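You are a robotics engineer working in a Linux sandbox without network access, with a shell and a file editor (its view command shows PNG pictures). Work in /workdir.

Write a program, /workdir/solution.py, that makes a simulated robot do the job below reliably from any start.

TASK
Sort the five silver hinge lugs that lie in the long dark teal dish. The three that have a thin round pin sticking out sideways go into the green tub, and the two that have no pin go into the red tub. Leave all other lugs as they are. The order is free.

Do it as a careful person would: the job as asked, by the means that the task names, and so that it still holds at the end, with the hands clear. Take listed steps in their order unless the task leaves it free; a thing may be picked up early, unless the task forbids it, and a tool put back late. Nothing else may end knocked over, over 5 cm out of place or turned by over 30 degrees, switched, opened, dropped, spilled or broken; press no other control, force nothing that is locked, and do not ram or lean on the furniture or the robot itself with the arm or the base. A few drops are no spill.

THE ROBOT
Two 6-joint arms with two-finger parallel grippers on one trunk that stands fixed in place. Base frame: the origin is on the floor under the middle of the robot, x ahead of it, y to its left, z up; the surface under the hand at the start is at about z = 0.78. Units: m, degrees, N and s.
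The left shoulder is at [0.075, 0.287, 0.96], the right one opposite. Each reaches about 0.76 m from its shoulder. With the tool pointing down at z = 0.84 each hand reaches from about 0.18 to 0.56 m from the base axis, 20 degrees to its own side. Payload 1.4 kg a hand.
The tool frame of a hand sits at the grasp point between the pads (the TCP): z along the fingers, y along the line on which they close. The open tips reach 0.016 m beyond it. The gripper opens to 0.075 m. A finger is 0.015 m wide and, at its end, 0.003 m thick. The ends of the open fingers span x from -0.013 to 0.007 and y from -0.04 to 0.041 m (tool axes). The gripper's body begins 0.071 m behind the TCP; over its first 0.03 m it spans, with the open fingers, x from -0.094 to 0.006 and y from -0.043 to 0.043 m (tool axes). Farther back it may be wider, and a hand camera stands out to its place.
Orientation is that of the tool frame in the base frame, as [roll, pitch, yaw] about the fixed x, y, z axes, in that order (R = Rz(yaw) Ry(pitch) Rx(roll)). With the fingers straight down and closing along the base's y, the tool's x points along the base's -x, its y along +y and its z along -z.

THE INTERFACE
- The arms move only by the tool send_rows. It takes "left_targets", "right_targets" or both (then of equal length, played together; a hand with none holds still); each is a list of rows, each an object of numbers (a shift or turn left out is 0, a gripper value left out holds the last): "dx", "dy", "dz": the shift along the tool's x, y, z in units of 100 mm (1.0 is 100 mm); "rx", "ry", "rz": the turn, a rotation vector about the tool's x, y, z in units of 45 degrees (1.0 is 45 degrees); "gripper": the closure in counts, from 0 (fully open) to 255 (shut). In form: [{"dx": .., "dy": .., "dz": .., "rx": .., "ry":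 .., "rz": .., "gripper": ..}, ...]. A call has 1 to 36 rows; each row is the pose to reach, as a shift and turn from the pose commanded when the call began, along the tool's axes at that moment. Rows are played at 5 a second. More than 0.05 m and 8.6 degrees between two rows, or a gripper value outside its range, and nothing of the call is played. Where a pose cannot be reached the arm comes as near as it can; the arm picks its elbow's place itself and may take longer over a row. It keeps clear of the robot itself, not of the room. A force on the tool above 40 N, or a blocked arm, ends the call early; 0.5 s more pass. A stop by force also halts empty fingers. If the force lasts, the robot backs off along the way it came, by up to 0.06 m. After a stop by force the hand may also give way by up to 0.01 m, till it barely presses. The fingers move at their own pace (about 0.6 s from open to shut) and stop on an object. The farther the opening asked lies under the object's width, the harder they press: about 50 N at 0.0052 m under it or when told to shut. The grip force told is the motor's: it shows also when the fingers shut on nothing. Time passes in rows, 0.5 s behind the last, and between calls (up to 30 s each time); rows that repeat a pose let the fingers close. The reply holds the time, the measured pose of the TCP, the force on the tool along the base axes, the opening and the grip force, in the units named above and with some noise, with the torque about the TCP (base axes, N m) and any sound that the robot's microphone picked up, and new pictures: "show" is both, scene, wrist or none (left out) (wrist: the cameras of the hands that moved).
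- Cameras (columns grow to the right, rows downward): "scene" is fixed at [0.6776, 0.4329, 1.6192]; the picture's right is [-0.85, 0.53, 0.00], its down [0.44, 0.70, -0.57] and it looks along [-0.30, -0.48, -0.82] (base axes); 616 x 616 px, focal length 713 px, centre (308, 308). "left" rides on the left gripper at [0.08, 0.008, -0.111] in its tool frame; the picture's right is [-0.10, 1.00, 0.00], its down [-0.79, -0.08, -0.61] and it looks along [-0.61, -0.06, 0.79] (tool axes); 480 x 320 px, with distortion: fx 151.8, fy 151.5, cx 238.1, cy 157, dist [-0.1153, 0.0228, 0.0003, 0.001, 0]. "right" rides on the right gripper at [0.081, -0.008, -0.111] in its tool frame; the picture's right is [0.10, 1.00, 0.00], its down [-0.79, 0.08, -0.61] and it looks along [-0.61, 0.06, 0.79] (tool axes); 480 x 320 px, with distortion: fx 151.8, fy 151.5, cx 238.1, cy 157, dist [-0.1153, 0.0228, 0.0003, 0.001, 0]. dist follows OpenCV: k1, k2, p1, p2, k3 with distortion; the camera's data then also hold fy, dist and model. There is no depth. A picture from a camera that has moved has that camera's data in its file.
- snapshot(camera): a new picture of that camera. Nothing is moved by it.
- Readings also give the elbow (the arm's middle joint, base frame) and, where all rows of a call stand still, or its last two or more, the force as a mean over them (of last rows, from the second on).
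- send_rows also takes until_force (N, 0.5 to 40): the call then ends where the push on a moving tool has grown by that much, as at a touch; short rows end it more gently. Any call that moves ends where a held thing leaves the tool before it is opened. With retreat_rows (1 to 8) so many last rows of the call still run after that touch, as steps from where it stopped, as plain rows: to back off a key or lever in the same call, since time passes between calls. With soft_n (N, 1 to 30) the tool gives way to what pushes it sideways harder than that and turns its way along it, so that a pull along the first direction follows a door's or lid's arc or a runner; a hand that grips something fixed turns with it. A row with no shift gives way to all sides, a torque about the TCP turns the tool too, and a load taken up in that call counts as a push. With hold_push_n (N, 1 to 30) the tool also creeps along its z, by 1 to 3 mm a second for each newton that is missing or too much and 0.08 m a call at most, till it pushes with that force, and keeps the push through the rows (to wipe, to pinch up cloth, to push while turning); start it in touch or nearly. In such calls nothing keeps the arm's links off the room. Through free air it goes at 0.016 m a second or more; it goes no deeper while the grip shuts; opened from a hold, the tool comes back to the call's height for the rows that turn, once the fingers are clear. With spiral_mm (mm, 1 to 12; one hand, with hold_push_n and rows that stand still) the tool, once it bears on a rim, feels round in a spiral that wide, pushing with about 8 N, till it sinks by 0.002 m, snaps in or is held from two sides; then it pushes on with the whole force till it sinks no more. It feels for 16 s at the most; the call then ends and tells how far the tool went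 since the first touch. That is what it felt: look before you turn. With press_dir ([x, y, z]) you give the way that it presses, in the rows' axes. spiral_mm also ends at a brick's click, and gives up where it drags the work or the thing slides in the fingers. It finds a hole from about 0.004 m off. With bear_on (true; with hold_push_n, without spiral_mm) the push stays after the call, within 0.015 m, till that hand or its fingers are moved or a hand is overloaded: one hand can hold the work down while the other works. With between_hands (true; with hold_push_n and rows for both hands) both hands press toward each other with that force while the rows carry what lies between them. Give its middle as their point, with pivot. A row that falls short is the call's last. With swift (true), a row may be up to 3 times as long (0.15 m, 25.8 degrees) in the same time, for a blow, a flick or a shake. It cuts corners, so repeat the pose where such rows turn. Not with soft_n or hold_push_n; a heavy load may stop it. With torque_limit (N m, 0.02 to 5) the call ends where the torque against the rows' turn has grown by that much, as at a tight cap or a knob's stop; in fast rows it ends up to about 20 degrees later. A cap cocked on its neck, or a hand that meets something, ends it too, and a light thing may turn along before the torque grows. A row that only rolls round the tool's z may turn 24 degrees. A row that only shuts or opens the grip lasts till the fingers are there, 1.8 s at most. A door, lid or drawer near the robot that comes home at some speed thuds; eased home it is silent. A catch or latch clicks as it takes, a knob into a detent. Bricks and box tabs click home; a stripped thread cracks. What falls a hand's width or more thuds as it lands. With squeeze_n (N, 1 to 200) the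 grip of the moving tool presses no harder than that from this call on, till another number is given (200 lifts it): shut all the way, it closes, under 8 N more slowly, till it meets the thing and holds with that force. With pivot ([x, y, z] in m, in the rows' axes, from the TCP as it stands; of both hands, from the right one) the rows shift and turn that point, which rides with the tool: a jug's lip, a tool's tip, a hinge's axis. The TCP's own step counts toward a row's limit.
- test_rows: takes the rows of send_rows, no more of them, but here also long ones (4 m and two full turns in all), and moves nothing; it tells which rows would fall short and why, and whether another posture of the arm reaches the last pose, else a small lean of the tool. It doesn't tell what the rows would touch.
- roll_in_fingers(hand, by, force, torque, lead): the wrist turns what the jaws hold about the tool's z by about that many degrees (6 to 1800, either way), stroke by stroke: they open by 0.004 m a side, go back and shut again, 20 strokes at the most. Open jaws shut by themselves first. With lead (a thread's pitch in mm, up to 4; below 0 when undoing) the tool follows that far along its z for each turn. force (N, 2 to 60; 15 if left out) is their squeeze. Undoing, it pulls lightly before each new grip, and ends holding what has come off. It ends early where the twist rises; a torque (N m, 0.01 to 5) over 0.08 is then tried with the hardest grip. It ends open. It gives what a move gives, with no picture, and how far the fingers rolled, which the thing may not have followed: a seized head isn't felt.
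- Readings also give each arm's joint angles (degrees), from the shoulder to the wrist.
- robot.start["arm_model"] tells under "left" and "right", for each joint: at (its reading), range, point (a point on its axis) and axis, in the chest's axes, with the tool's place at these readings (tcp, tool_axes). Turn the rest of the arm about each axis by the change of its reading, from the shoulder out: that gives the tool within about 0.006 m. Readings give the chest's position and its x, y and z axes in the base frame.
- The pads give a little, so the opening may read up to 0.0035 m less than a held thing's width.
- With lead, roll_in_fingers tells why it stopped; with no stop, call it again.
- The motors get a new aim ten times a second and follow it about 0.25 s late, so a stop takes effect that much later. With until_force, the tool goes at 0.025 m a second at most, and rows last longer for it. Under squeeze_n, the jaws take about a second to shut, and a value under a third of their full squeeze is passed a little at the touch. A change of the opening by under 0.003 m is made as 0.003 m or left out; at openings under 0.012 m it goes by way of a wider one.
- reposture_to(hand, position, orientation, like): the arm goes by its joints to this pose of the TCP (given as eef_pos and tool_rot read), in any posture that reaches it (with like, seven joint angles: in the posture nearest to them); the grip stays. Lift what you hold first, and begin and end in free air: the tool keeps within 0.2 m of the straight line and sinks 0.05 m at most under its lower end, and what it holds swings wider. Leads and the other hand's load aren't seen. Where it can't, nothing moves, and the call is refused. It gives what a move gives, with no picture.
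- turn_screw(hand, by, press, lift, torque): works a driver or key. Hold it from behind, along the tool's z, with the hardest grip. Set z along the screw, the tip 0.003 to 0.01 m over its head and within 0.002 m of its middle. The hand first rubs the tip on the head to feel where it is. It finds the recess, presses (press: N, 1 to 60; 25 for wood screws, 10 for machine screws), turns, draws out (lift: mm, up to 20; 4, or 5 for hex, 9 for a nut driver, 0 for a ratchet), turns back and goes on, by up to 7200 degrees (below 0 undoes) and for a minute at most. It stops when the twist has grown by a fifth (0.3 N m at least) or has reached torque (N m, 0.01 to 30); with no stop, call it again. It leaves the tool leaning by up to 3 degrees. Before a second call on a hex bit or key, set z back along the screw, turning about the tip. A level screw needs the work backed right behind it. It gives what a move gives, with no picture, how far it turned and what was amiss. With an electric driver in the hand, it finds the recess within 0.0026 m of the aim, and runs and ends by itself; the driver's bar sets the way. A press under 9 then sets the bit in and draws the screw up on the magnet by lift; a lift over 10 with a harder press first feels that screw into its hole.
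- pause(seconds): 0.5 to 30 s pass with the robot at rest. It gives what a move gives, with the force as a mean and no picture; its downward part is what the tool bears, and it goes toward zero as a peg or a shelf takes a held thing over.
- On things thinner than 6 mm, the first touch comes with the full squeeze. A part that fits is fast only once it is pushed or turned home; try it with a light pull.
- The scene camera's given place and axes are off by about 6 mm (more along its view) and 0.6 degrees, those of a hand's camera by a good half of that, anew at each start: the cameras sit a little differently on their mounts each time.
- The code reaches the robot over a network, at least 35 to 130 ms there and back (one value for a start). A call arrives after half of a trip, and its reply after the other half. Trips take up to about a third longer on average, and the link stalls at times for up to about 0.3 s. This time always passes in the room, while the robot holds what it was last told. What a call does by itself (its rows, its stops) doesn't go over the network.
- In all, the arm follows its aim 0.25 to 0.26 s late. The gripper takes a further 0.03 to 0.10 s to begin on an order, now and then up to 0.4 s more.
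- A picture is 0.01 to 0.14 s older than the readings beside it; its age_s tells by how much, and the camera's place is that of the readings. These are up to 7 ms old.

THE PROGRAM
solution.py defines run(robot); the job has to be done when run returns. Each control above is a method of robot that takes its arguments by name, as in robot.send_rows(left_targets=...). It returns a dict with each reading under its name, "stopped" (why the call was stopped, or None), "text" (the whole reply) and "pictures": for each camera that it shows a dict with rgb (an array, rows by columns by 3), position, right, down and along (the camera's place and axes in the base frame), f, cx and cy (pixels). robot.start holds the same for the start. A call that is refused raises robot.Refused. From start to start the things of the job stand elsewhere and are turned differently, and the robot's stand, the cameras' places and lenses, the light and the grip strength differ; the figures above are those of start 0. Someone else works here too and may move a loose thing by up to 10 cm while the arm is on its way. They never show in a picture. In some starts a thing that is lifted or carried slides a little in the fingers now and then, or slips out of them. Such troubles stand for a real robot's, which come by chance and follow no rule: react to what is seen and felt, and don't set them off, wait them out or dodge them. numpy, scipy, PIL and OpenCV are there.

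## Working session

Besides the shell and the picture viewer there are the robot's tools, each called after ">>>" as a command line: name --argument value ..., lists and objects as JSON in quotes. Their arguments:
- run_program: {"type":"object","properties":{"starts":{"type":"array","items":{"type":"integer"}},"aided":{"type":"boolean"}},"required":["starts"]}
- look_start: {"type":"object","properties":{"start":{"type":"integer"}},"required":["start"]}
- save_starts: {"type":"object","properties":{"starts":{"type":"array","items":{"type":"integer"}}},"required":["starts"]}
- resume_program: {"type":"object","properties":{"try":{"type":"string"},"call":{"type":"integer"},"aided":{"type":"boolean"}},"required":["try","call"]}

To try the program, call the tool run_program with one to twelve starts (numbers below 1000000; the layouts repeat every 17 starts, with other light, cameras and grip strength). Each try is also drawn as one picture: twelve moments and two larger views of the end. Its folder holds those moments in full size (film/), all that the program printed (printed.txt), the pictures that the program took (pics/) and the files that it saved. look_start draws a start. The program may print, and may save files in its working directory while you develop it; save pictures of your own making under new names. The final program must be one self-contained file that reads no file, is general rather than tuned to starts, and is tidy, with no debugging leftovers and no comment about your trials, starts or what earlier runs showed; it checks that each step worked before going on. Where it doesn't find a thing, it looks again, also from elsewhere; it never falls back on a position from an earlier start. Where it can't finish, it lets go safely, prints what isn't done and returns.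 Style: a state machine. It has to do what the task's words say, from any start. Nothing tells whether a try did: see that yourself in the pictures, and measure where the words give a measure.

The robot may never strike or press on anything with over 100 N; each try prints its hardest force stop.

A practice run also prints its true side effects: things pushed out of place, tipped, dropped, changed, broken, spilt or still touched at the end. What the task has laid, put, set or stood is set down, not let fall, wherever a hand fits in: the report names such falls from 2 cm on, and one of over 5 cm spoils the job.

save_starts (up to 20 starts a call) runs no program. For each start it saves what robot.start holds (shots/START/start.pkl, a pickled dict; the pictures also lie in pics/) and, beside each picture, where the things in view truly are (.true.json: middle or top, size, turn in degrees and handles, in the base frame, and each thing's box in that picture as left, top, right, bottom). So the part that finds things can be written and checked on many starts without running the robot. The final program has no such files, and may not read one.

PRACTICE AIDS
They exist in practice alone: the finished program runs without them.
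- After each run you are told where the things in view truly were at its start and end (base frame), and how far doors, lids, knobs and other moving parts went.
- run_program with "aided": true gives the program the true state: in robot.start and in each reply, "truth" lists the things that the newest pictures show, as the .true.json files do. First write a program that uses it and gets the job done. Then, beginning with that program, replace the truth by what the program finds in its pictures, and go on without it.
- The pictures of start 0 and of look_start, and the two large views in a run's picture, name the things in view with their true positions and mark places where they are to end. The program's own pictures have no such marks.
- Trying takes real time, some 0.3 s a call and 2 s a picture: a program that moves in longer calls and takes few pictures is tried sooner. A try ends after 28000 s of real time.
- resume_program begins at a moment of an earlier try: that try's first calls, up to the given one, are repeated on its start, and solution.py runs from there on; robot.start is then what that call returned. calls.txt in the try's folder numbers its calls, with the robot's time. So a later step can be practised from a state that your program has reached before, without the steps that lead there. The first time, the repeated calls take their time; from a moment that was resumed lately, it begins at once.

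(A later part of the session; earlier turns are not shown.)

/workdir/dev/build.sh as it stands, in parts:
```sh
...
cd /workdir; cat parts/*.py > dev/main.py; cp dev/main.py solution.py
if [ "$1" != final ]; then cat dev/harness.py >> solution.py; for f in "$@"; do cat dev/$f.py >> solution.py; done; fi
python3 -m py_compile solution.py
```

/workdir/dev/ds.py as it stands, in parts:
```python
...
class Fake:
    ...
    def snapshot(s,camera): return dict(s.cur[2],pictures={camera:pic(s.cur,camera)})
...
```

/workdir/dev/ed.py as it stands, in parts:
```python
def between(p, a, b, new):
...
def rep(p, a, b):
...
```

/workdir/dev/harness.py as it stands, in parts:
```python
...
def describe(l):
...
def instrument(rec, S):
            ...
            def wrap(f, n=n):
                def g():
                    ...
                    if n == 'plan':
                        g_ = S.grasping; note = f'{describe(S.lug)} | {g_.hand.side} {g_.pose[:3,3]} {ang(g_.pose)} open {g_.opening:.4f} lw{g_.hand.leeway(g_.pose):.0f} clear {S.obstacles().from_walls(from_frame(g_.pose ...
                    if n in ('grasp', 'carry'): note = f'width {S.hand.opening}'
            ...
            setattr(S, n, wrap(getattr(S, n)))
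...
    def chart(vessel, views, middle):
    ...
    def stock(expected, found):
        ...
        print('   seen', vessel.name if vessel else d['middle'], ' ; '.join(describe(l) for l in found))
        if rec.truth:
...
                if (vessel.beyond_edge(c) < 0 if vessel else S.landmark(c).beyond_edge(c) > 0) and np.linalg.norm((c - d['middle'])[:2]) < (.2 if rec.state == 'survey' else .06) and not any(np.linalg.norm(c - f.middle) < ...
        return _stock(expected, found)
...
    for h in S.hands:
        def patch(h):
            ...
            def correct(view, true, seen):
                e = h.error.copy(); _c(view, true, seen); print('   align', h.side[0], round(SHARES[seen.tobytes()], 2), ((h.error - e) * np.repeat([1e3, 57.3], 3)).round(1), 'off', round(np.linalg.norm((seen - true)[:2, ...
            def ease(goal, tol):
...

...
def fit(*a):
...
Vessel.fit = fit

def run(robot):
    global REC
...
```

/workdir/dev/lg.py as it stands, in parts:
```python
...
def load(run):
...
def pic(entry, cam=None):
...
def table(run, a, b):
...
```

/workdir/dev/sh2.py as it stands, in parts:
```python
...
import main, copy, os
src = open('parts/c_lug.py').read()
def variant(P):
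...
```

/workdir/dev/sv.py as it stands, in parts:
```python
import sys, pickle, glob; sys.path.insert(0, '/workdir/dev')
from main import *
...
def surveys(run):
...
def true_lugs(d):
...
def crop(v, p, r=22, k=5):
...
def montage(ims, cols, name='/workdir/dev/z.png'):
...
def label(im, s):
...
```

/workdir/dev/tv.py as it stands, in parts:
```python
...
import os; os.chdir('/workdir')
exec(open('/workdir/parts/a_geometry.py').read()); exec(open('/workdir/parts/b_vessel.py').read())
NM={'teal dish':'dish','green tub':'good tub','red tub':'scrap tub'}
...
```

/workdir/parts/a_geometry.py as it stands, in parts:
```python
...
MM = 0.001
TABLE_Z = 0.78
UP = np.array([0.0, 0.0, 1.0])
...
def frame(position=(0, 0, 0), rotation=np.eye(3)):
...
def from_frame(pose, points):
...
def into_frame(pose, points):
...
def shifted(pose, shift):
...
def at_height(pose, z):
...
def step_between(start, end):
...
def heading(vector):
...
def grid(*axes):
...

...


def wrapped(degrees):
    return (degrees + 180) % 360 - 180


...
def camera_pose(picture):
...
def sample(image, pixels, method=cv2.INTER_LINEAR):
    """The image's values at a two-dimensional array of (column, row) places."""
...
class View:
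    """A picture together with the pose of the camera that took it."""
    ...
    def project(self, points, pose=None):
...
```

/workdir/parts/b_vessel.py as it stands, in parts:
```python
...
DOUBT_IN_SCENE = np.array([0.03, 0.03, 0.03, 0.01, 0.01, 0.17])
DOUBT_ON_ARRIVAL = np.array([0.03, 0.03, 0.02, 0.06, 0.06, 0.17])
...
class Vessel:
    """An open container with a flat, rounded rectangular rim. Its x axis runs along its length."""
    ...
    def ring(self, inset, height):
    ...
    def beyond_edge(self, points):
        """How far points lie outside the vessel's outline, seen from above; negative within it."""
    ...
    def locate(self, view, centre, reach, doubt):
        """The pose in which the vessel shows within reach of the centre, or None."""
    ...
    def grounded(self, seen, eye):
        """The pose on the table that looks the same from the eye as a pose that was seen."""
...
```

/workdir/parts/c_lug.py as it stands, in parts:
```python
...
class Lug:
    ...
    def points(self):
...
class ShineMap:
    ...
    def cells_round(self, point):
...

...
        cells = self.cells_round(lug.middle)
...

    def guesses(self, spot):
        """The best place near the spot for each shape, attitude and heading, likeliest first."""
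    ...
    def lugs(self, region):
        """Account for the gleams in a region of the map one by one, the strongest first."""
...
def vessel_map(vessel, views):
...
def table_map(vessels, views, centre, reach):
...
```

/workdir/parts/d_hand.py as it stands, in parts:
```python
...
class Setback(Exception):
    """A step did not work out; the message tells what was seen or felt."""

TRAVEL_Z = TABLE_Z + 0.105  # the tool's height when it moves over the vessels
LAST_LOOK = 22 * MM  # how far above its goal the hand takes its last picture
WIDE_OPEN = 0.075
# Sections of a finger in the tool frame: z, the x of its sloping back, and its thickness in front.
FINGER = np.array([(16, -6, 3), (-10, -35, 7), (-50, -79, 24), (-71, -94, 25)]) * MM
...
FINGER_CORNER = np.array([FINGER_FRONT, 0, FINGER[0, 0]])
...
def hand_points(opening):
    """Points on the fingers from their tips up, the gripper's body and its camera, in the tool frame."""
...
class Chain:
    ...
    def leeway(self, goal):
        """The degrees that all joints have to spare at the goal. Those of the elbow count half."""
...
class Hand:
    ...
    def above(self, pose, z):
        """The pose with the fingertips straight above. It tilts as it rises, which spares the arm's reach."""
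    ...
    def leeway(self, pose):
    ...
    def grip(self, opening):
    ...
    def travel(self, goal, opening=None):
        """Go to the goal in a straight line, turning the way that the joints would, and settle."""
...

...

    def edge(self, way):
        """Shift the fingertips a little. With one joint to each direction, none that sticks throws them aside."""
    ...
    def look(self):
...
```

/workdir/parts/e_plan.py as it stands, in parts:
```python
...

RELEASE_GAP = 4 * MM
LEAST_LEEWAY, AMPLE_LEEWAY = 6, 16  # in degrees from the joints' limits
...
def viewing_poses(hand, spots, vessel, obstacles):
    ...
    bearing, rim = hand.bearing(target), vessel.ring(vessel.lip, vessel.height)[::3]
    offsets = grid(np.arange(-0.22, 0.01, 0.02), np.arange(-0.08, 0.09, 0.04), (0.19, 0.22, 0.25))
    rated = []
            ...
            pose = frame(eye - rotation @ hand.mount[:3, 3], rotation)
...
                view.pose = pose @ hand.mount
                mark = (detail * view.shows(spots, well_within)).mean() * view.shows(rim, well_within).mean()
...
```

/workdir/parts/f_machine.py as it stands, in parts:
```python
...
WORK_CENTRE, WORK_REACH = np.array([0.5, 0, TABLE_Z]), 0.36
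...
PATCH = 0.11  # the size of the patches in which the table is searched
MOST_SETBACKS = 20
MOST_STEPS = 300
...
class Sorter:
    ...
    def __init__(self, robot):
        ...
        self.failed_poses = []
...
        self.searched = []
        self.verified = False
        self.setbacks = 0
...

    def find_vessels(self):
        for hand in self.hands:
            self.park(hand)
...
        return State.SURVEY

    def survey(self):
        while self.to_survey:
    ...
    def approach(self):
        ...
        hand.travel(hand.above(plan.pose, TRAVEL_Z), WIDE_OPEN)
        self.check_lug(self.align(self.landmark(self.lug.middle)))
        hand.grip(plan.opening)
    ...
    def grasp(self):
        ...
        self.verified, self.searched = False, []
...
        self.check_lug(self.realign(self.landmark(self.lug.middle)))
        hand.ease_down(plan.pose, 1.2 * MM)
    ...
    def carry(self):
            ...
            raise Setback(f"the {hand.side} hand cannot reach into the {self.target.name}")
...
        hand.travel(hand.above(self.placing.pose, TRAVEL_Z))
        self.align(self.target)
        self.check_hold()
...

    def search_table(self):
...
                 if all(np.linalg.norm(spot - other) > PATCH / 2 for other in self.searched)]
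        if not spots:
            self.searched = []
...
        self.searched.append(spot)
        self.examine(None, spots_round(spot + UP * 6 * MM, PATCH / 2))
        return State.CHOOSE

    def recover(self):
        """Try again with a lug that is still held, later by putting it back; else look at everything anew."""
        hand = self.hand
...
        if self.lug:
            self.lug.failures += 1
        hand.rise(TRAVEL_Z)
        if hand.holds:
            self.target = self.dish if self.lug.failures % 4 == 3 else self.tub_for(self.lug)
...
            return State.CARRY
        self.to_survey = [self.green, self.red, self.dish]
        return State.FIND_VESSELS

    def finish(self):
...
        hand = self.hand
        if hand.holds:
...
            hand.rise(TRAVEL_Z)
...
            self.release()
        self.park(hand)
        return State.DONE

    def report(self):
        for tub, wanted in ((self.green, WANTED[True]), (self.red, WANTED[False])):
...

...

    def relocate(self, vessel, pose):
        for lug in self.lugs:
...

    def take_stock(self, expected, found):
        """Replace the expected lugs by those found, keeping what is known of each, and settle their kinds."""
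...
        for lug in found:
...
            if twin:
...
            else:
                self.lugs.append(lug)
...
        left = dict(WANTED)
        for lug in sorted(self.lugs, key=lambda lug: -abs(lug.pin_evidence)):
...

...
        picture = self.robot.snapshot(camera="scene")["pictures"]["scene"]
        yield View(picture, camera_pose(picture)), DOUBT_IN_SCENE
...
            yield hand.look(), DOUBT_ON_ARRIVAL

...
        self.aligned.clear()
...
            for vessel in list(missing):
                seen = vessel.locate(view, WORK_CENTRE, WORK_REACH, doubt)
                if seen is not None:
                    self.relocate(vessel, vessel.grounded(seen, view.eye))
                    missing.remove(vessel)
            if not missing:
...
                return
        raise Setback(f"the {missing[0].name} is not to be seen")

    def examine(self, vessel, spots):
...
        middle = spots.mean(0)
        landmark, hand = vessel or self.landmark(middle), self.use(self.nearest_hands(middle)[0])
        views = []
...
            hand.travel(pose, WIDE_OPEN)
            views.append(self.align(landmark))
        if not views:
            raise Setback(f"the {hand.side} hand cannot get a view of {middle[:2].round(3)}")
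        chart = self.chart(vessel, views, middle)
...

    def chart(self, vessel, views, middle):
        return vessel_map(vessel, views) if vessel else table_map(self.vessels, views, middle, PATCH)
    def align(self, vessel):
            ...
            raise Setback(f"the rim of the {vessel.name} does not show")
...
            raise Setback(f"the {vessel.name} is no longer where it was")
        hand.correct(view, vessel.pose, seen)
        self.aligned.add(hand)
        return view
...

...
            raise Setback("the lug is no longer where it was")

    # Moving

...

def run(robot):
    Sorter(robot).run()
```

```bash
cd /workdir && python3 - <<'E'
import sys; sys.path.insert(0,'/workdir/dev')
from ed import *
p='parts/f_machine.py'
between(p,'    def find_vessels(self','    def survey(self','''    def find_vessels(self):
        for hand in self.hands:
            self.park(hand)
        self.find(self.vessels, self.hands)
        return State.SURVEY

''')
rep(p,'''        self.last_seen = WORK_CENTRE  # where to begin looking for a missing lug
        self.searched = []
''','''        self.trail = []  # places where the dish has stood or one of its lugs has been carried
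        self.mishap = WORK_CENTRE  # where to begin looking for a missing lug
        self.searched = []
''')
rep(p,'self.track(self.align(','self.check_lug(self.align(')
rep(p,'self.track(self.realign(','self.check_lug(self.realign(')
rep(p,'''        hand.travel(hand.above(self.placing.pose, TRAVEL_Z))
''','''        self.trail += list(np.linspace(hand.pose[:2, 3], self.placing.pose[:2, 3], 6))
        hand.travel(hand.above(self.placing.pose, TRAVEL_Z))
''')
between(p,'    def search_table(self','    def report(self','''    def search_table(self):
        """Look for a missing lug on the next patch of the table."""
        spots = self.dish.middle + grid(*[np.arange(-4, 5) * PATCH] * 2, [0]) + (PATCH / 2, 0, 0)
        spots = [spot for spot in spots[self.near_trail(spots)]
                 if all(np.linalg.norm(spot - other) > PATCH / 2 for other in self.searched)]
        if not spots:
            self.searched = []
            self.setbacks += MOST_SETBACKS // 4
            raise Setback("a lug shows neither in the vessels nor on the table")
        spot = min(spots, key=lambda spot: np.linalg.norm(spot - self.mishap))
        self.searched.append(spot)
        self.examine(None, spots_round(spot + UP * 6 * MM, PATCH / 2))
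        return State.CHOOSE

    def recover(self):
        """Try again with a lug that is still held, later by putting it back; else look at everything anew."""
        hand = self.hand
        self.mishap = at_height(hand.pose, TABLE_Z)[:3, 3]
        if self.lug:
            self.lug.failures += 1
        hand.rise(TRAVEL_Z)
        if hand.holds:
            self.target = self.dish if self.lug.failures % 4 == 3 else self.tub_for(self.lug)
            self.find([self.target], [hand])
            return State.CARRY
        self.to_survey = [self.green, self.red, self.dish]
        return State.FIND_VESSELS

    def finish(self):
        """Put down what is still held in the nearest vessel, and take the hands away."""
        hand = self.hand
        if hand.holds:
            middle = self.landmark(hand.pose[:3, 3]).middle
            pose = frame(middle + UP * 26 * MM, tool_turn(0, 28))
            hand.rise(TRAVEL_Z)
            hand.travel(hand.above(pose, TRAVEL_Z))
            hand.descend(pose)
            hand.ease_down(pose, 3 * MM)
            self.release()
        self.park(hand)
        return State.DONE

''')
between(p,'    def within_bounds(self','    def relocate(self','''    def near_trail(self, points):
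        """Whether a lug from the dish could have got to these points. Lugs elsewhere are left alone."""
        return level_distance(points, self.trail) < STRAY

''')
between(p,'    def take_stock(self','        left = dict(WANTED)','''    def take_stock(self, expected, found):
        """Replace the expected lugs by those found, keeping what is known of each, and settle their kinds."""
        unseen = list(self.lugs)
        for lug in found:
            twin = next((twin for twin in unseen if np.linalg.norm(twin.middle - lug.middle) < 15 * MM), None)
            if twin:
                twin.pose, twin.pin_evidence = lug.pose, lug.pin_evidence + twin.pin_evidence / 2
                unseen.remove(twin)
            else:
                self.lugs.append(lug)
        self.lugs = [lug for lug in self.lugs if not (lug in expected and lug in unseen)]
''')
between(p,'    def overviews(self','    def chart(self','''    def overviews(self, hands):
        """Views of the whole workplace: the scene camera's and, if more are asked for, the hands'."""
        picture = self.robot.snapshot(camera="scene")["pictures"]["scene"]
        yield View(picture, camera_pose(picture)), DOUBT_IN_SCENE
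        if self.hand.holds:
            yield self.hand.look(), DOUBT_ON_ARRIVAL
        for hand, share in itertools.product(hands, (0.2, 0.8)):
            place = (hand.shoulder[0] + 0.34, share * hand.shoulder[1], TABLE_Z + 0.17)
            self.use(hand).travel(frame(place, tool_turn(0, 15)))
            yield hand.look(), DOUBT_ON_ARRIVAL

    def find(self, vessels, hands):
        self.aligned.clear()
        missing = list(vessels)
        for view, doubt in self.overviews(hands):
            for vessel in list(missing):
                seen = vessel.locate(view, WORK_CENTRE, WORK_REACH, doubt)
                if seen is not None:
                    self.relocate(vessel, vessel.grounded(seen, view.eye))
                    missing.remove(vessel)
            if not missing:
                self.trail += list(self.dish.ring(self.dish.foot, 0)[::8, :2])
                return
        raise Setback(f"the {missing[0].name} is not to be seen")

    def examine(self, vessel, spots):
        """Look at spots in a vessel, or on the table, from several sides and note the lugs that show."""
        middle = spots.mean(0)
        landmark, hand = vessel or self.landmark(middle), self.use(self.nearest_hands(middle)[0])
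        views = []
        for pose in itertools.islice(viewing_poses(hand, spots, landmark, self.obstacles()), 3 if self.setbacks else 2):
            hand.travel(pose, WIDE_OPEN)
            views.append(self.align(landmark))
        if not views:
            raise Setback(f"the {hand.side} hand cannot get a view of {middle[:2].round(3)}")
        chart = self.chart(vessel, views, middle)
        region = vessel.beyond_edge(chart.plane) < -vessel.foot / 2 if vessel else self.near_trail(chart.plane)
        found = chart.lugs(region & (level_distance(chart.plane, spots) < 55 * MM))
        expected = [lug for lug in self.lugs if lug.vessel is vessel and level_distance(lug.middle, spots) < 45 * MM]
        self.take_stock(expected, found)

''')
between(p,'        change = step_between(vessel.pose, seen)','        hand.correct(view, vessel.pose, seen)\n        self.aligned','''        change = step_between(vessel.pose, seen) / (1 if hand in self.aligned else 2)
        if np.linalg.norm(change[:2]) > 30 * MM or abs(change[5]) > np.radians(8):
            raise Setback(f"the {vessel.name} is no longer where it was")
''')
between(p,'    def track(self','    # Moving','''    def check_lug(self, view):
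        if self.chart(self.lug.vessel, [view], self.lug.middle).lacks(self.lug):
            raise Setback("the lug is no longer where it was")

''')
s=open(p).read()
s=s.replace('''        hand.glide_to(hand.above(plan.pose, TRAVEL_Z - 15 * MM))
        hand.glide_to(shifted(plan.pose, UP * LAST_LOOK))
''','''        hand.descend(plan.pose)
''').replace('MOST_SETBACKS = 20','STRAY = 0.11  # how far a lug may bounce or be moved\nPATCH = 0.11  # the size of the patches in which the table is searched\nMOST_SETBACKS = 20')
open(p,'w').write(s)
p='parts/e_plan.py'
between(p,'TRAVEL_Z = ','RELEASE_GAP','')
rep(p,'(0.19, 0.22))','(0.19, 0.22, 0.25))')
rep(p,'''            if from_frame(pose, FINGER_CORNER)[2] > TRAVEL_Z - FINGER_CORNER[2]:
''','''            tips = from_frame(pose, FINGER_CORNER)
            if tips[2] > TABLE_Z + (0.089 if vessel.beyond_edge(tips) < 20 * MM else 0.12):
''')
p='parts/d_hand.py'
rep(p,'WIDE_OPEN = 0.075\n','''TRAVEL_Z = TABLE_Z + 0.105  # the tool's height when it moves over the vessels
LAST_LOOK = 22 * MM  # how far above its goal the hand takes its last picture
WIDE_OPEN = 0.075
''')
rep(p,'    def edge(self','''    def descend(self, goal):
        """Go from the travelling height to just above the goal. A short step first takes up the friction."""
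        self.glide_to(self.above(goal, TRAVEL_Z - 15 * MM))
        self.glide_to(shifted(goal, UP * LAST_LOOK))

    def edge(self''')
p='parts/c_lug.py'
rep(p,'    def guesses(self','''    def lacks(self, lug):
        """Whether the lug's place is in view, but dull."""
        cells = self.cells_round(lug.middle)
        drawings = self.drawings(lug.shape, lug.pose, cells) * self.seen[cells]
        return (drawings * (drawings - 3 * self.shine[cells])).sum() > 20

    def guesses(self''')
p='parts/a_geometry.py'
rep(p,'def wrapped(','''def level_distance(points, others):
    """How far each point is from the nearest of the others, seen from above."""
    return cKDTree(np.asarray(others)[:, :2]).query(points[..., :2])[0]


def wrapped(''')
rep('parts/b_vessel.py','        self.share = max(f[0] for f in fits[1:])  # DEBUG\n','')
p='dev/harness.py'
rep(p,'_chart, _stock, _track = S.chart, S.take_stock, S.track','_chart, _stock = S.chart, S.take_stock')
between(p,'    def track(view):','    for h in S.hands:','    S.chart, S.take_stock = chart, stock\n')
rep(p,' r{getattr(g_,"rating",0):.1f}',' lw{g_.hand.leeway(g_.pose):.0f} clear {S.obstacles().from_walls(from_frame(g_.pose, hand_points(g_.opening)))*1e3:.1f}')
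between(p,'        if rec.truth and vessel:','        return _stock','''        if rec.truth:
            T = [t for t in rec.truth if 'lug' in t['name']]; C = np.array([from_frame(d['W'], t['centre']) for t in T] + [(9, 9, 9)])
            for f in found:
                k = np.linalg.norm(C - f.middle, axis=1).argmin()
                if np.linalg.norm(C[k] - f.middle) > .013: print('   ** GHOST', describe(f))
                elif ('pinless' in T[k]['name']) == f.shape.pinned or abs(T[k]['tilt'] - np.degrees(np.arccos(f.pose[2, 2]))) > 15: print('   ** MISREAD', describe(f), T[k]['name'], T[k]['tilt'])
            for t, c in zip(T, C):
                if (vessel.beyond_edge(c) < 0 if vessel else S.landmark(c).beyond_edge(c) > 0) and np.linalg.norm((c - d['middle'])[:2]) < (.2 if rec.state == 'survey' else .06) and not any(np.linalg.norm(c - f.middle) < .013 for f in found): print('   ** MISSED', t['name'], c, t['tilt'])
''')
between(p,'_fit = Vessel.fit','def run(robot)','''_fit = Vessel.fit; SHARES = {}
def fit(*a):
    out = _fit(*a); SHARES[out[1].tobytes()] = out[0]; return out
Vessel.fit = fit

''')
rep(p,"round(LAST_SHARE, 2), ((h.error - e) * np.repeat([1e3, 57.3], 3)).round(1))","round(SHARES[seen.tobytes()], 2), ((h.error - e) * np.repeat([1e3, 57.3], 3)).round(1), 'off', round(np.linalg.norm((seen - true)[:2, 3]) * 1e3))")
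rep(p,'USE_TRUTH = False\n','')
E
cat > dev/drop.py <<'E'

# practice: let lugs fall on the way, to exercise the recoveries
MAX_CALLS = 900
def main(S):
    rng = np.random.default_rng(int(S.robot.start['pictures']['scene']['rgb'].sum())); left = [DROPS]; _carry = S.carry
    def carry():
        h = S.hand
        if left[0] > 0 and rng.random() < .75:
            left[0] -= 1; u = rng.random()
            if u < .55: h.rise(rng.uniform(.83, .885))
            else:
                h.rise(TRAVEL_Z); h.travel(shifted(h.pose, (S.target.middle - h.pose[:3, 3]) * (1, 1, 0) * rng.uniform(0, .9)))
            h.grip(.03); print('   ** PRACTICE DROP', h.pose[:3, 3]); h.grip(0)
            raise Setback('practice drop')
        return _carry()
    S.carry = carry; S.run()
DROPS = 3
E
dev/build.sh drop; export OMP_NUM_THREADS=1; python3 dev/tp.py v 8 5 7| cut -c1-200
```

```text
8 teal dish [0.39 0.   0.78] ([([-0.07, -0.01, 0.22], [-10.0, 0.0]), ([-0.03, -0.08, 0.22], [0.0, 0.0])], 0.4)
8 green tub [0.552 0.147 0.78 ] ([([-0.1, 0.03, 0.19], [-20.0, 0.0]), ([-0.09, 0.11, 0.22], [-20.0, 0.0])], 0.5)
8 red tub [ 0.547 -0.162  0.78 ] ([([-0.1, -0.03, 0.19], [-20.0, 0.0]), ([-0.07, -0.1, 0.19], [-20.0, 16.0])], 0.5)
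8 lug ([([-0.03, 0.02, 0.22], [0.0, 0.0]), ([-0.06, -0.06, 0.22], [-10.0, 0.0])], 0.3)
8 lug ([([-0.06, -0.0, 0.22], [-10.0, 0.0]), ([-0.03, 0.08, 0.22], [0.0, 0.0])], 0.4)
8 lug ([([-0.03, -0.02, 0.22], [0.0, 0.0]), ([-0.06, 0.06, 0.22], [-10.0, 0.0])], 0.3)
5 teal dish [0.44 0.05 0.78] ([([-0.07, -0.0, 0.22], [-10.0, 0.0]), ([-0.06, 0.09, 0.22], [-10.0, 0.0])], 0.4)
5 green tub [0.598 0.245 0.78 ] ([([-0.14, 0.01, 0.22], [-20.0, -6.0]), ([-0.15, 0.1, 0.22], [-30.0, -3.0])], 1.0)
5 red tub [ 0.61 -0.1   0.78] ([([-0.15, -0.05, 0.22], [-30.0, 10.0]), ([-0.12, -0.13, 0.19], [-30.0, 10.0])], 1.8)
5 lug ([([-0.07, 0.03, 0.19], [-20.0, 0.0]), ([-0.09, -0.05, 0.19], [-20.0, 0.0])], 0.4)
5 lug ([([-0.07, -0.0, 0.22], [-10.0, 0.0]), ([-0.06, 0.09, 0.22], [-10.0, 0.0])], 0.4)
5 lug ([([-0.07, -0.05, 0.19], [-20.0, 18.0]), ([-0.1, 0.03, 0.19], [-20.0, 0.0])], 0.4)
7 teal dish [0.34 0.05 0.78] ([([-0.03, -0.03, 0.22], [0.0, 0.0]), ([-0.04, 0.04, 0.22], [0.0, 0.0])], 0.3)
7 green tub [0.498 0.187 0.78 ] ([([-0.1, 0.02, 0.22], [-10.0, -7.0]), ([-0.06, 0.1, 0.22], [-10.0, -14.0])], 0.4)
7 red tub [ 0.51  -0.049  0.78 ] ([([-0.11, -0.01, 0.19], [-20.0, 0.0]), ([-0.09, -0.09, 0.19], [-20.0, 15.0])], 0.5)
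7 lug ([([-0.02, 0.01, 0.22], [0.0, -15.0]), ([-0.05, 0.07, 0.19], [-20.0, -30.0])], 0.3)
7 lug ([([-0.03, -0.03, 0.22], [0.0, 0.0]), ([-0.05, 0.04, 0.22], [0.0, 0.0])], 0.3)
7 lug ([([-0.03, -0.03, 0.22], [0.0, 0.0]), ([-0.08, 0.03, 0.19], [-20.0, 0.0])], 0.3)
```

>>> run_program --starts '[10,11,12,13]' --aided true

```text
start 10: the program ran to its end; ended at 1025 s after 626 calls; force stops 0; side effects: none; picture: runs/009_start10/film.png
truly, at the start (base frame, m): hinge lug middle [0.335, 0.134, 0.792], turned -90.0 degrees; good tub middle [0.504, 0.219, 0.807], turned 66.0 degrees; hinge lug middle [0.335, 0.05, 0.792], turned -90.0 degrees; hinge lug middle [0.335, -0.034, 0.792], turned -90.0 degrees; pinless hinge lug middle [0.34, 0.092, 0.792], turned -90.0 degrees; scrap tub middle [0.504, -0.105, 0.807], turned -75.0 degrees; pinless hinge lug middle [0.34, 0.008, 0.792], turned -90.0 degrees; dark teal weighing dish middle [0.34, 0.05, 0.802], turned -90.0 degrees; reset key middle [0.648, -0.098, 0.826], slid to -0.0 (shut 0.0, open 0.005); count key middle [0.648, -0.066, 0.826], slid to -0.0 (shut 0.0, open 0.005); tub tally counter middle [0.66, -0.08, 0.801], turned -90.0 degrees; hinge lug middle [0.432, 0.485, 0.796], turned 138.0 degrees; hinge lug middle [0.432, 0.487, 0.806], turned -125.0 degrees; hinge lug middle [0.388, 0.511, 0.808], turned 158.0 degrees; hinge lug middle [0.412, 0.513, 0.814], turned 107.0 degrees; hinge lug middle [0.397, 0.503, 0.781], turned -154.0 degrees
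truly, at the end (base frame, m): hinge lug middle [0.508, 0.246, 0.792], turned -100.0 degrees; good tub middle [0.504, 0.219, 0.807], turned 66.0 degrees; hinge lug middle [0.487, 0.231, 0.786], turned 48.0 degrees; hinge lug middle [0.503, 0.207, 0.792], turned -92.0 degrees; pinless hinge lug middle [0.443, -0.045, 0.84], turned -94.0 degrees; scrap tub middle [0.504, -0.105, 0.807], turned -75.0 degrees; pinless hinge lug middle [0.498, -0.105, 0.792], turned -88.0 degrees; hinge lug middle [0.432, 0.487, 0.806], turned -125.0 degrees; hinge lug middle [0.432, 0.485, 0.796], turned 138.0 degrees; hinge lug middle [0.446, 0.493, 0.795], turned 113.0 degrees; hinge lug middle [0.431, 0.519, 0.795], turned 115.0 degrees; hinge lug middle [0.472, 0.485, 0.786], turned -73.0 degrees; hinge lug middle [0.481, 0.489, 0.783], turned 46.0 degrees; hinge lug middle [0.45, 0.529, 0.803], turned 103.0 degrees; hinge lug middle [0.445, 0.507, 0.788], turned -101.0 degrees; hinge lug middle [0.471, 0.513, 0.797], turned -88.0 degrees
truly, parts that move: reset key slides from 0 (shut) to 5 (open) mm: -0 at the start, -0 to -0 on the way, -0 at the end; count key slides from 0 (shut) to 5 (open) mm: -0 at the start, -0 to -0 on the way, -0 at the end
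                                                                                                                                                                                                                                                                                                                                                                                                                                                                                                                                                                                                                                                                                                                                                                                                                                                                                                                                                                                                                                                                                                                                                                                                                                                                                                                                                                                                                                                                                                                                                                                                                                                                                                                                                                                                                                                                                                                                                                                                                                                                                                                                                                                                                                                                                                                                                                                                                                                                                                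         
END setbacks 20 [(False, 'red tub'), (True, 'green tub'), (True, 'green tub')] 1296s real

start 11: the program ran to its end; ended at 1164 s after 656 calls; force stops 0; side effects: none; picture: runs/009_start11/film.png
truly, at the start (base frame, m): hinge lug middle [0.385, 0.084, 0.792], turned -90.0 degrees; good tub middle [0.535, 0.086, 0.807], turned -175.0 degrees; hinge lug middle [0.385, 0.0, 0.792], turned -90.0 degrees; hinge lug middle [0.385, -0.084, 0.792], turned -90.0 degrees; pinless hinge lug middle [0.39, 0.042, 0.792], turned -90.0 degrees; scrap tub middle [0.555, -0.119, 0.807], turned -76.0 degrees; pinless hinge lug middle [0.39, -0.042, 0.792], turned -90.0 degrees; dark teal weighing dish middle [0.39, 0.0, 0.802], turned -90.0 degrees; hinge lug middle [0.438, 0.461, 0.808], turned 158.0 degrees; hinge lug middle [0.482, 0.435, 0.796], turned 138.0 degrees; hinge lug middle [0.482, 0.437, 0.806], turned -125.0 degrees; hinge lug middle [0.462, 0.463, 0.814], turned 107.0 degrees; hinge lug middle [0.444, 0.464, 0.802], turned 34.0 degrees; hinge lug middle [0.447, 0.453, 0.781], turned -154.0 degrees; hinge lug middle [0.469, 0.451, 0.793], turned -81.0 degrees; hinge lug middle [0.43, 0.477, 0.781], turned 114.0 degrees
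truly, at the end (base frame, m): hinge lug middle [0.548, 0.061, 0.789], turned -62.0 degrees; good tub middle [0.535, 0.086, 0.807], turned -174.0 degrees; hinge lug middle [0.525, 0.077, 0.792], turned -93.0 degrees; hinge lug middle [0.561, 0.081, 0.792], turned -99.0 degrees; pinless hinge lug middle [0.55, -0.119, 0.792], turned -90.0 degrees; scrap tub middle [0.555, -0.119, 0.807], turned -76.0 degrees; pinless hinge lug middle [0.565, -0.148, 0.792], turned -162.0 degrees; hinge lug middle [0.438, 0.461, 0.808], turned 158.0 degrees; hinge lug middle [0.444, 0.464, 0.802], turned 34.0 degrees; hinge lug middle [0.44, 0.487, 0.808], turned 80.0 degrees; hinge lug middle [0.462, 0.463, 0.814], turned 107.0 degrees; hinge lug middle [0.447, 0.453, 0.781], turned -154.0 degrees; hinge lug middle [0.43, 0.477, 0.781], turned 114.0 degrees; hinge lug middle [0.482, 0.437, 0.806], turned -125.0 degrees; hinge lug middle [0.469, 0.451, 0.793], turned -81.0 degrees; hinge lug middle [0.482, 0.435, 0.796], turned 138.0 degrees
truly, parts that move: count key slides from 0 (shut) to 5 (open) mm: -0 at the start, -0 to -0 on the way, -0 at the end; reset key slides from 0 (shut) to 5 (open) mm: -0 at the start, -0 to -0 on the way, -0 at the end
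                                                                                                                                                                                                                                                                                                                                                                                                                                                                                                                                                                                                                                                                                                                                                                                                                                                                                                                                                                                                                                                                                                                                                                                                                                                                                                                                                                                                                                                                                                                                                                                                                                                                                                                                                                                                                                                                                                                                                                                                                                                                                                                                                                                                                                                                                                                                                                                                                                                                                     
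END setbacks 23 [(True, 'green tub'), (False, 'red tub'), (True, 'green tub'), (False, 'red tub')] 1489s real

start 12: the program ran to its end; ended at 648 s after 341 calls; force stops 0; side effects: none; picture: runs/009_start12/film.png
truly, at the start (base frame, m): hinge lug middle [0.385, 0.134, 0.792], turned -90.0 degrees; good tub middle [0.541, 0.122, 0.807], turned -178.0 degrees; hinge lug middle [0.385, 0.05, 0.792], turned -90.0 degrees; hinge lug middle [0.385, -0.034, 0.792], turned -90.0 degrees; pinless hinge lug middle [0.39, 0.092, 0.792], turned -90.0 degrees; scrap tub middle [0.541, -0.097, 0.807], turned 72.0 degrees; pinless hinge lug middle [0.39, 0.008, 0.792], turned -90.0 degrees; dark teal weighing dish middle [0.39, 0.05, 0.802], turned -90.0 degrees; hinge lug middle [0.482, 0.485, 0.796], turned 138.0 degrees; hinge lug middle [0.438, 0.511, 0.808], turned 158.0 degrees; hinge lug middle [0.482, 0.487, 0.806], turned -125.0 degrees; hinge lug middle [0.462, 0.513, 0.814], turned 107.0 degrees; hinge lug middle [0.444, 0.514, 0.802], turned 34.0 degrees; hinge lug middle [0.447, 0.503, 0.781], turned -154.0 degrees
truly, at the end (base frame, m): hinge lug middle [0.489, 0.096, 0.798], turned -146.0 degrees; good tub middle [0.541, 0.122, 0.807], turned -178.0 degrees; hinge lug middle [0.544, 0.124, 0.792], turned -89.0 degrees; hinge lug middle [0.52, 0.112, 0.792], turned -88.0 degrees; pinless hinge lug middle [0.565, -0.089, 0.792], turned -67.0 degrees; scrap tub middle [0.541, -0.097, 0.807], turned 72.0 degrees; pinless hinge lug middle [0.53, -0.105, 0.792], turned -87.0 degrees; hinge lug middle [0.438, 0.511, 0.808], turned 158.0 degrees; hinge lug middle [0.444, 0.514, 0.802], turned 34.0 degrees; hinge lug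 middle [0.462, 0.513, 0.814], turned 107.0 degrees; hinge lug middle [0.447, 0.503, 0.781], turned -154.0 degrees; hinge lug middle [0.482, 0.487, 0.806], turned -125.0 degrees; hinge lug middle [0.482, 0.485, 0.796], turned 138.0 degrees; hinge lug middle [0.43, 0.526, 0.781], turned 114.0 degrees; hinge lug middle [0.469, 0.501, 0.793], turned -81.0 degrees; hinge lug middle [0.483, 0.494, 0.785], turned -127.0 degrees
truly, parts that move: count key slides from 0 (shut) to 5 (open) mm: -0 at the start, -0 to -0 on the way, -0 at the end; reset key slides from 0 (shut) to 5 (open) mm: -0 at the start, -0 to -0 on the way, -0 at the end
                                                                                                                                                                                                                                                                                                                                                                                                                                                                                                                                                                                                                                                                                                                                                                                                                                                                                                                                                                                                                                                                                                                                                                                                                                                                                                                                                                                                                                                                                                                                                                                                                                                                                                                                                                                                                       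                                                                                                                                                                                                                                                                                                                                                                                                                                                                                                                                                                                                                                           
END setbacks 3 [(False, 'red tub'), (True, 'green tub'), (True, 'green tub'), (True, 'green tub'), (False, 'red tub')] 893s real

start 13: the program ran to its end; ended at 715 s after 423 calls; force stops 0; side effects: none; picture: runs/009_start13/film.png
truly, at the start (base frame, m): hinge lug middle [0.435, 0.034, 0.792], turned -90.0 degrees; good tub middle [0.588, 0.055, 0.807], turned 112.0 degrees; hinge lug middle [0.435, -0.05, 0.792], turned -90.0 degrees; hinge lug middle [0.435, -0.134, 0.792], turned -90.0 degrees; pinless hinge lug middle [0.44, -0.008, 0.792], turned -90.0 degrees; scrap tub middle [0.585, -0.197, 0.807], turned -172.0 degrees; pinless hinge lug middle [0.44, -0.092, 0.792], turned -90.0 degrees; dark teal weighing dish middle [0.44, -0.05, 0.802], turned -90.0 degrees; mirrored hinge lug middle [0.448, 0.484, 0.788], turned -172.0 degrees; hinge lug middle [0.491, 0.437, 0.808], turned 80.0 degrees; hinge lug middle [0.488, 0.411, 0.808], turned 158.0 degrees; hinge lug middle [0.479, 0.48, 0.793], turned -19.0 degrees; hinge lug middle [0.48, 0.426, 0.781], turned 114.0 degrees; hinge lug middle [0.475, 0.498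, 0.798], turned -35.0 degrees; hinge lug middle [0.494, 0.414, 0.802], turned 34.0 degrees; hinge lug middle [0.489, 0.468, 0.8], turned 131.0 degrees
truly, at the end (base frame, m): hinge lug middle [0.601, 0.014, 0.792], turned -86.0 degrees; good tub middle [0.588, 0.055, 0.807], turned 113.0 degrees; hinge lug middle [0.606, 0.055, 0.792], turned -135.0 degrees; hinge lug middle [0.571, 0.067, 0.792], turned -134.0 degrees; pinless hinge lug middle [0.569, -0.209, 0.792], turned -78.0 degrees; scrap tub middle [0.585, -0.197, 0.807], turned -172.0 degrees; pinless hinge lug middle [0.598, -0.207, 0.789], turned -81.0 degrees; hinge lug middle [0.488, 0.411, 0.808], turned 158.0 degrees; hinge lug middle [0.491, 0.437, 0.808], turned 80.0 degrees; hinge lug middle [0.494, 0.414, 0.802], turned 34.0 degrees; hinge lug middle [0.48, 0.426, 0.781], turned 114.0 degrees; hinge lug middle [0.512, 0.413, 0.814], turned 107.0 degrees; hinge lug middle [0.497, 0.403, 0.781], turned -154.0 degrees; hinge lug middle [0.512, 0.445, 0.803], turned 97.0 degrees; pinless hinge lug middle [0.507, 0.435, 0.798], turned -29.0 degrees; hinge lug middle [0.519, 0.401, 0.793], turned -81.0 degrees
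truly, parts that move: count key slides from 0 (shut) to 5 (open) mm: -0 at the start, -0 to -0 on the way, -0 at the end; reset key slides from 0 (shut) to 5 (open) mm: -0 at the start, -0 to -0 on the way, -0 at the end
                                                                                                                                                                                                                                                                                                                                                                                                                                                                                                                                                                                                                                                                                                                                                                                                                                                                                                                                                                                                                                                                                                                                                                                                                                                                                                                                                                                                                                                                                                                                                                                                                                                                                                                                                                                                                                                                                                                                                                                                                                                                                                                                                                                                                                                                 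                                                                                                                                                                                                 
END setbacks 3 [(True, 'green tub'), (True, 'green tub'), (False, 'red tub'), (True, 'green tub'), (False, 'red tub')] 981s real
```

```bash
cd /workdir && cat > dev/ev.sh <<'E'
#!/bin/sh
for r in /workdir/runs/$1; do echo "== $r"; grep -E "^[A-Z_ ]+:|\*\*|!!|Traceback|Error${2:+|$2}" $r/printed.txt | cut -c1-${3:-190} | uniq -c | sed 's/^ *//'; done
E
chmod +x dev/ev.sh; dev/ev.sh '009*' '\[grasp' 150 | head -150
```

```text
== /workdir/runs/009_start10
1 [grasp 15-28 cpu=0.2] width 0.009
1    ** PRACTICE DROP [0.3446 0.1477 0.8598]
1 CARRY: practice drop
1 [grasp 67-77 cpu=0.2] width 0.009
1    ** PRACTICE DROP [ 0.4506 -0.0311  0.8801]
1 CARRY: practice drop
1    ** MISSED pinless hinge lug [ 0.4502 -0.0377  0.84  ] 90
1    ** MISREAD n+3 [-92.3  -0.2  14.9] -10 up[-0.2 -0.6 -0.8] g94 m0.81 hinge lug 0
1 [grasp 115-125 cpu=0.2] width 0.0086
1    ** PRACTICE DROP [0.4534 0.1762 0.8857]
1 CARRY: practice drop
1    ** MISSED hinge lug [0.4998 0.2315 0.786 ] 143
1    ** MISSED pinless hinge lug [ 0.4502 -0.0376  0.84  ] 90
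1 [grasp 163-172 cpu=0.2] width 0.0086
1    ** MISSED pinless hinge lug [ 0.4502 -0.0376  0.84  ] 90
1 [grasp 204-216 cpu=0.2] width 0.0086
1    ** MISREAD n-7 [ 1.1 20.7 19.2] -24 up[-0.6  0.1 -0.8] g41 m0.95 hinge lug 143
1    ** MISSED hinge lug [0.4928 0.2385 0.786 ] 143
1 INSPECT: the lug is no longer where it was
1    ** MISSED hinge lug [0.4928 0.2385 0.786 ] 143
1    ** MISSED pinless hinge lug [ 0.4501 -0.0377  0.84  ] 90
1 [grasp 277-291 cpu=0.2] width 0.009
1    ** MISREAD n-5 [ 1.4 20.9 19.3] -24 up[-0.5  0.1 -0.8] g32 m0.95 hinge lug 143
1    ** MISSED hinge lug [0.4928 0.2385 0.786 ] 143
1 INSPECT: the lug is no longer where it was
1    ** MISSED hinge lug [0.4929 0.2385 0.786 ] 143
1    ** MISSED pinless hinge lug [ 0.4501 -0.0377  0.84  ] 90
1    ** MISSED hinge lug [0.4929 0.2385 0.786 ] 143
1    ** MISSED pinless hinge lug [ 0.4501 -0.0377  0.84  ] 90
1    ** GHOST n-8 [459.5   9.8 793.4] 9 up[-0.4 -0.5 -0.8] g56 m0.92
1 INSPECT: the lug is no longer where it was
1    ** MISREAD n-6 [ 1.4 20.9 19.4] -23 up[-0.5  0.1 -0.8] g44 m0.95 hinge lug 143
1    ** MISSED pinless hinge lug [ 0.4501 -0.0377  0.84  ] 90
1    ** MISSED hinge lug [0.4928 0.2385 0.786 ] 143
1 INSPECT: the lug is no longer where it was
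1    ** MISSED hinge lug [0.4928 0.2385 0.786 ] 143
1    ** MISSED pinless hinge lug [ 0.4502 -0.0376  0.84  ] 90
1 SEARCH_TABLE: a lug shows neither in the vessels nor on the table
1    ** MISSED hinge lug [0.4929 0.2385 0.786 ] 143
1    ** MISSED pinless hinge lug [ 0.4501 -0.0377  0.84  ] 90
1    ** GHOST n-5 [459.   10.  795.5] -6 up[-0.5 -0.3 -0.8] g50 m0.88
1 INSPECT: the lug is no longer where it was
1    ** MISSED hinge lug [0.4929 0.2385 0.786 ] 143
1    ** MISSED pinless hinge lug [ 0.4502 -0.0377  0.84  ] 90
1 SEARCH_TABLE: a lug shows neither in the vessels nor on the table
1 NOT DONE: 2 of 3 lugs seen in the green tub.
1 NOT DONE: 1 of 2 lugs seen in the red tub.
== /workdir/runs/009_start11
1 [grasp 18-28 cpu=0.2] width 0.009
1    ** PRACTICE DROP [0.4566 0.0819 0.8854]
1 CARRY: practice drop
1    ** MISSED hinge lug [0.5409 0.0579 0.786 ] 143
1 [grasp 66-76 cpu=0.2] width 0.0088
1 [grasp 107-117 cpu=0.2] width 0.0086
1    ** MISSED hinge lug [0.5479 0.0539 0.786 ] 143
1 [grasp 147-157 cpu=0.2] width 0.0101
1 [grasp 191-203 cpu=0.2] width 0.0088
1    ** PRACTICE DROP [ 0.3796 -0.0796  0.8661]
1 CARRY: practice drop
1    ** MISSED hinge lug [0.5479 0.0539 0.786 ] 143
1 [grasp 240-249 cpu=0.2] width 0.0088
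1    ** PRACTICE DROP [ 0.3803 -0.0767  0.8432]
1 CARRY: practice drop
1    ** MISSED hinge lug [0.5479 0.0539 0.786 ] 143
1 [grasp 286-298 cpu=0.2] width 0.0088
2    ** MISSED hinge lug [0.5459 0.0539 0.789 ] 143
1    ** GHOST n+3 [ 682.3 -170.7  785.9] -24 up[-0.1  1.   0.2] g41 m0.80
1    ** GHOST n-2 [ 695.5 -176.9  794.3] 176 up[-0.5 -0.4 -0.8] g100 m0.86
1 PLAN: there is no way to take the lug
1    ** MISSED hinge lug [0.5459 0.0539 0.789 ] 143
1 INSPECT: the lug is no longer where it was
1    ** MISSED hinge lug [0.5459 0.0539 0.789 ] 143
1 SEARCH_TABLE: a lug shows neither in the vessels nor on the table
1    ** MISSED hinge lug [0.5459 0.0539 0.789 ] 143
1 SEARCH_TABLE: a lug shows neither in the vessels nor on the table
1    ** MISSED hinge lug [0.5459 0.0539 0.789 ] 143
1 SEARCH_TABLE: a lug shows neither in the vessels nor on the table
1 NOT DONE: 2 of 3 lugs seen in the green tub.
== /workdir/runs/009_start12
1 [grasp 15-25 cpu=0.2] width 0.009
1    !! 29 heard: thud
1    ** PRACTICE DROP [0.4746 0.1305 0.8902]
1 CARRY: practice drop
1 [grasp 64-75 cpu=0.2] width 0.0088
1    ** PRACTICE DROP [0.3818 0.0745 0.8775]
1 CARRY: practice drop
1 [grasp 116-125 cpu=0.2] width 0.0088
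1    ** PRACTICE DROP [0.3816 0.0682 0.8795]
1 CARRY: practice drop
1 [grasp 164-173 cpu=0.2] width 0.0264
1 [grasp 206-215 cpu=0.2] width 0.0088
1 [grasp 246-256 cpu=0.2] width 0.0088
1 [grasp 288-298 cpu=0.2] width 0.0088
== /workdir/runs/009_start13
1 [grasp 18-28 cpu=0.2] width 0.009
1    ** PRACTICE DROP [0.4232 0.0404 0.8538]
1 CARRY: practice drop
1 [grasp 64-73 cpu=0.2] width 0.0086
1    ** MISREAD n+15 [-79.5  -7.2   2.7] 165 g154 m0.79 hinge lug 0
1 [grasp 105-115 cpu=0.2] width 0.009
1    ** PRACTICE DROP [ 0.4268 -0.0436  0.8671]
1 CARRY: practice drop
1 [grasp 151-161 cpu=0.2] width 0.0086
1    ** PRACTICE DROP [ 0.4703 -0.1211  0.8863]
1 CARRY: practice drop
1    ** MISREAD n+21 [ 8.5 -0.7  2.9] 162 up[0.2 0.  1. ] g146 m0.78 hinge lug 0
1 [grasp 199-208 cpu=0.2] width 0.009
1 [grasp 237-245 cpu=0.2] width 0.009
1 [grasp 278-288 cpu=0.2] width 0.0086
1    ** MISSED pinless hinge lug [ 0.4865 -0.1271  0.785 ] 90
1    ** GHOST n+0 [ 479.4 -117.2  785.6] 90 up[-0.  1. -0.] g32 m0.99
1 [grasp 367-380 cpu=0.2] width 0.0086
1    ** TRUE MOVE 384 carry dark teal weighing dish [-2. -1.  0.] -1.0
```

```bash
cd /workdir && export OMP_NUM_THREADS=1 OPENBLAS_NUM_THREADS=1; cat > dev/sh4.py <<'E'
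from sv import *
ims = []; seen = {}
for r in sorted(glob.glob('runs/' + sys.argv[1])):
  for d in surveys(r[5:]):
    if len(d['views']) < 2: continue
    for l in true_lugs(d):
        p = into_frame(d['W'], l.centre); odd = l.tilt > 5 or (d['vessel'] == 0 and abs(wrapped(heading(l.pose[:3, 0]) + 90)) > 4)
        key = (r, l.tilt // 4, *np.round(p[:2] / .02))
        if not odd or seen.get(key, 0) >= int(sys.argv[2]): continue
        seen[key] = seen.get(key, 0) + 1; vs = views(d)
        M = vessel_map(d['ves'], vs) if d['ves'] else table_map(d['V'], vs, d['middle'], .11); c = M.cells_round(l.centre); row = []
        for k in range(3):
            k %= len(vs); v = vs[k]
            raw = np.clip(sample(v.rgb, v.project(M.plane[c[1:]]), cv2.INTER_CUBIC), 0, 255)
            row += [np.vstack([raw[6:-6, 6:-6], np.dstack([M.shine[c][k] * 255] * 2 + [np.maximum(M.shine[c][k] * 255, 90 * (1 - M.seen[c][k]))])[6:-6, 6:-6]])]
        ims.append(label(cv2.resize(np.hstack(row).astype(np.uint8), None, fx=2.6, fy=2.6), f"{d['run'][9:]}/{d['call']} {'P' if l.shape.pinned else 'n'} tilt {l.tilt} z {l.centre[2]:.3f}"))
print(len(ims)); k = int(sys.argv[3]) if len(sys.argv) > 3 else 0; montage(ims[k:k + 15], 3)
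E
python3 dev/sh4.py '009*' 1
```

```text
11
```

View /workdir/dev/z.png

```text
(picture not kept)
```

```bash
cd /workdir && export OMP_NUM_THREADS=1 OPENBLAS_NUM_THREADS=1; cat > dev/sh5.py <<'E'
from sv import *
import lg
ims = []
for r, which in (('009_start10', (0, 3, 6)), ('009_start11', (0, 1, 4)), ('009_start12', (1,)), ('009_start13', (3,))):
    L = lg.load(r); S = [e for e in L[1:] if 'scene' in e[2]['pictures']]
    for k in which:
        p = lg.pic(S[k], 'scene'); v = View(p, camera_pose(p))
        for t in S[k][2]['truth']:
            if 'lug' in t['name'] and t['centre'][1] < .35 and (t['tilt'] > 5 or k == 0): ims.append(label(crop(v, np.array(t['centre']), 28, 3), f"{r[9:]} {t['name'][:7]} {t['tilt']}"))
montage(ims, 7)
E
python3 dev/sh5.py
```

```text
(no output)
```

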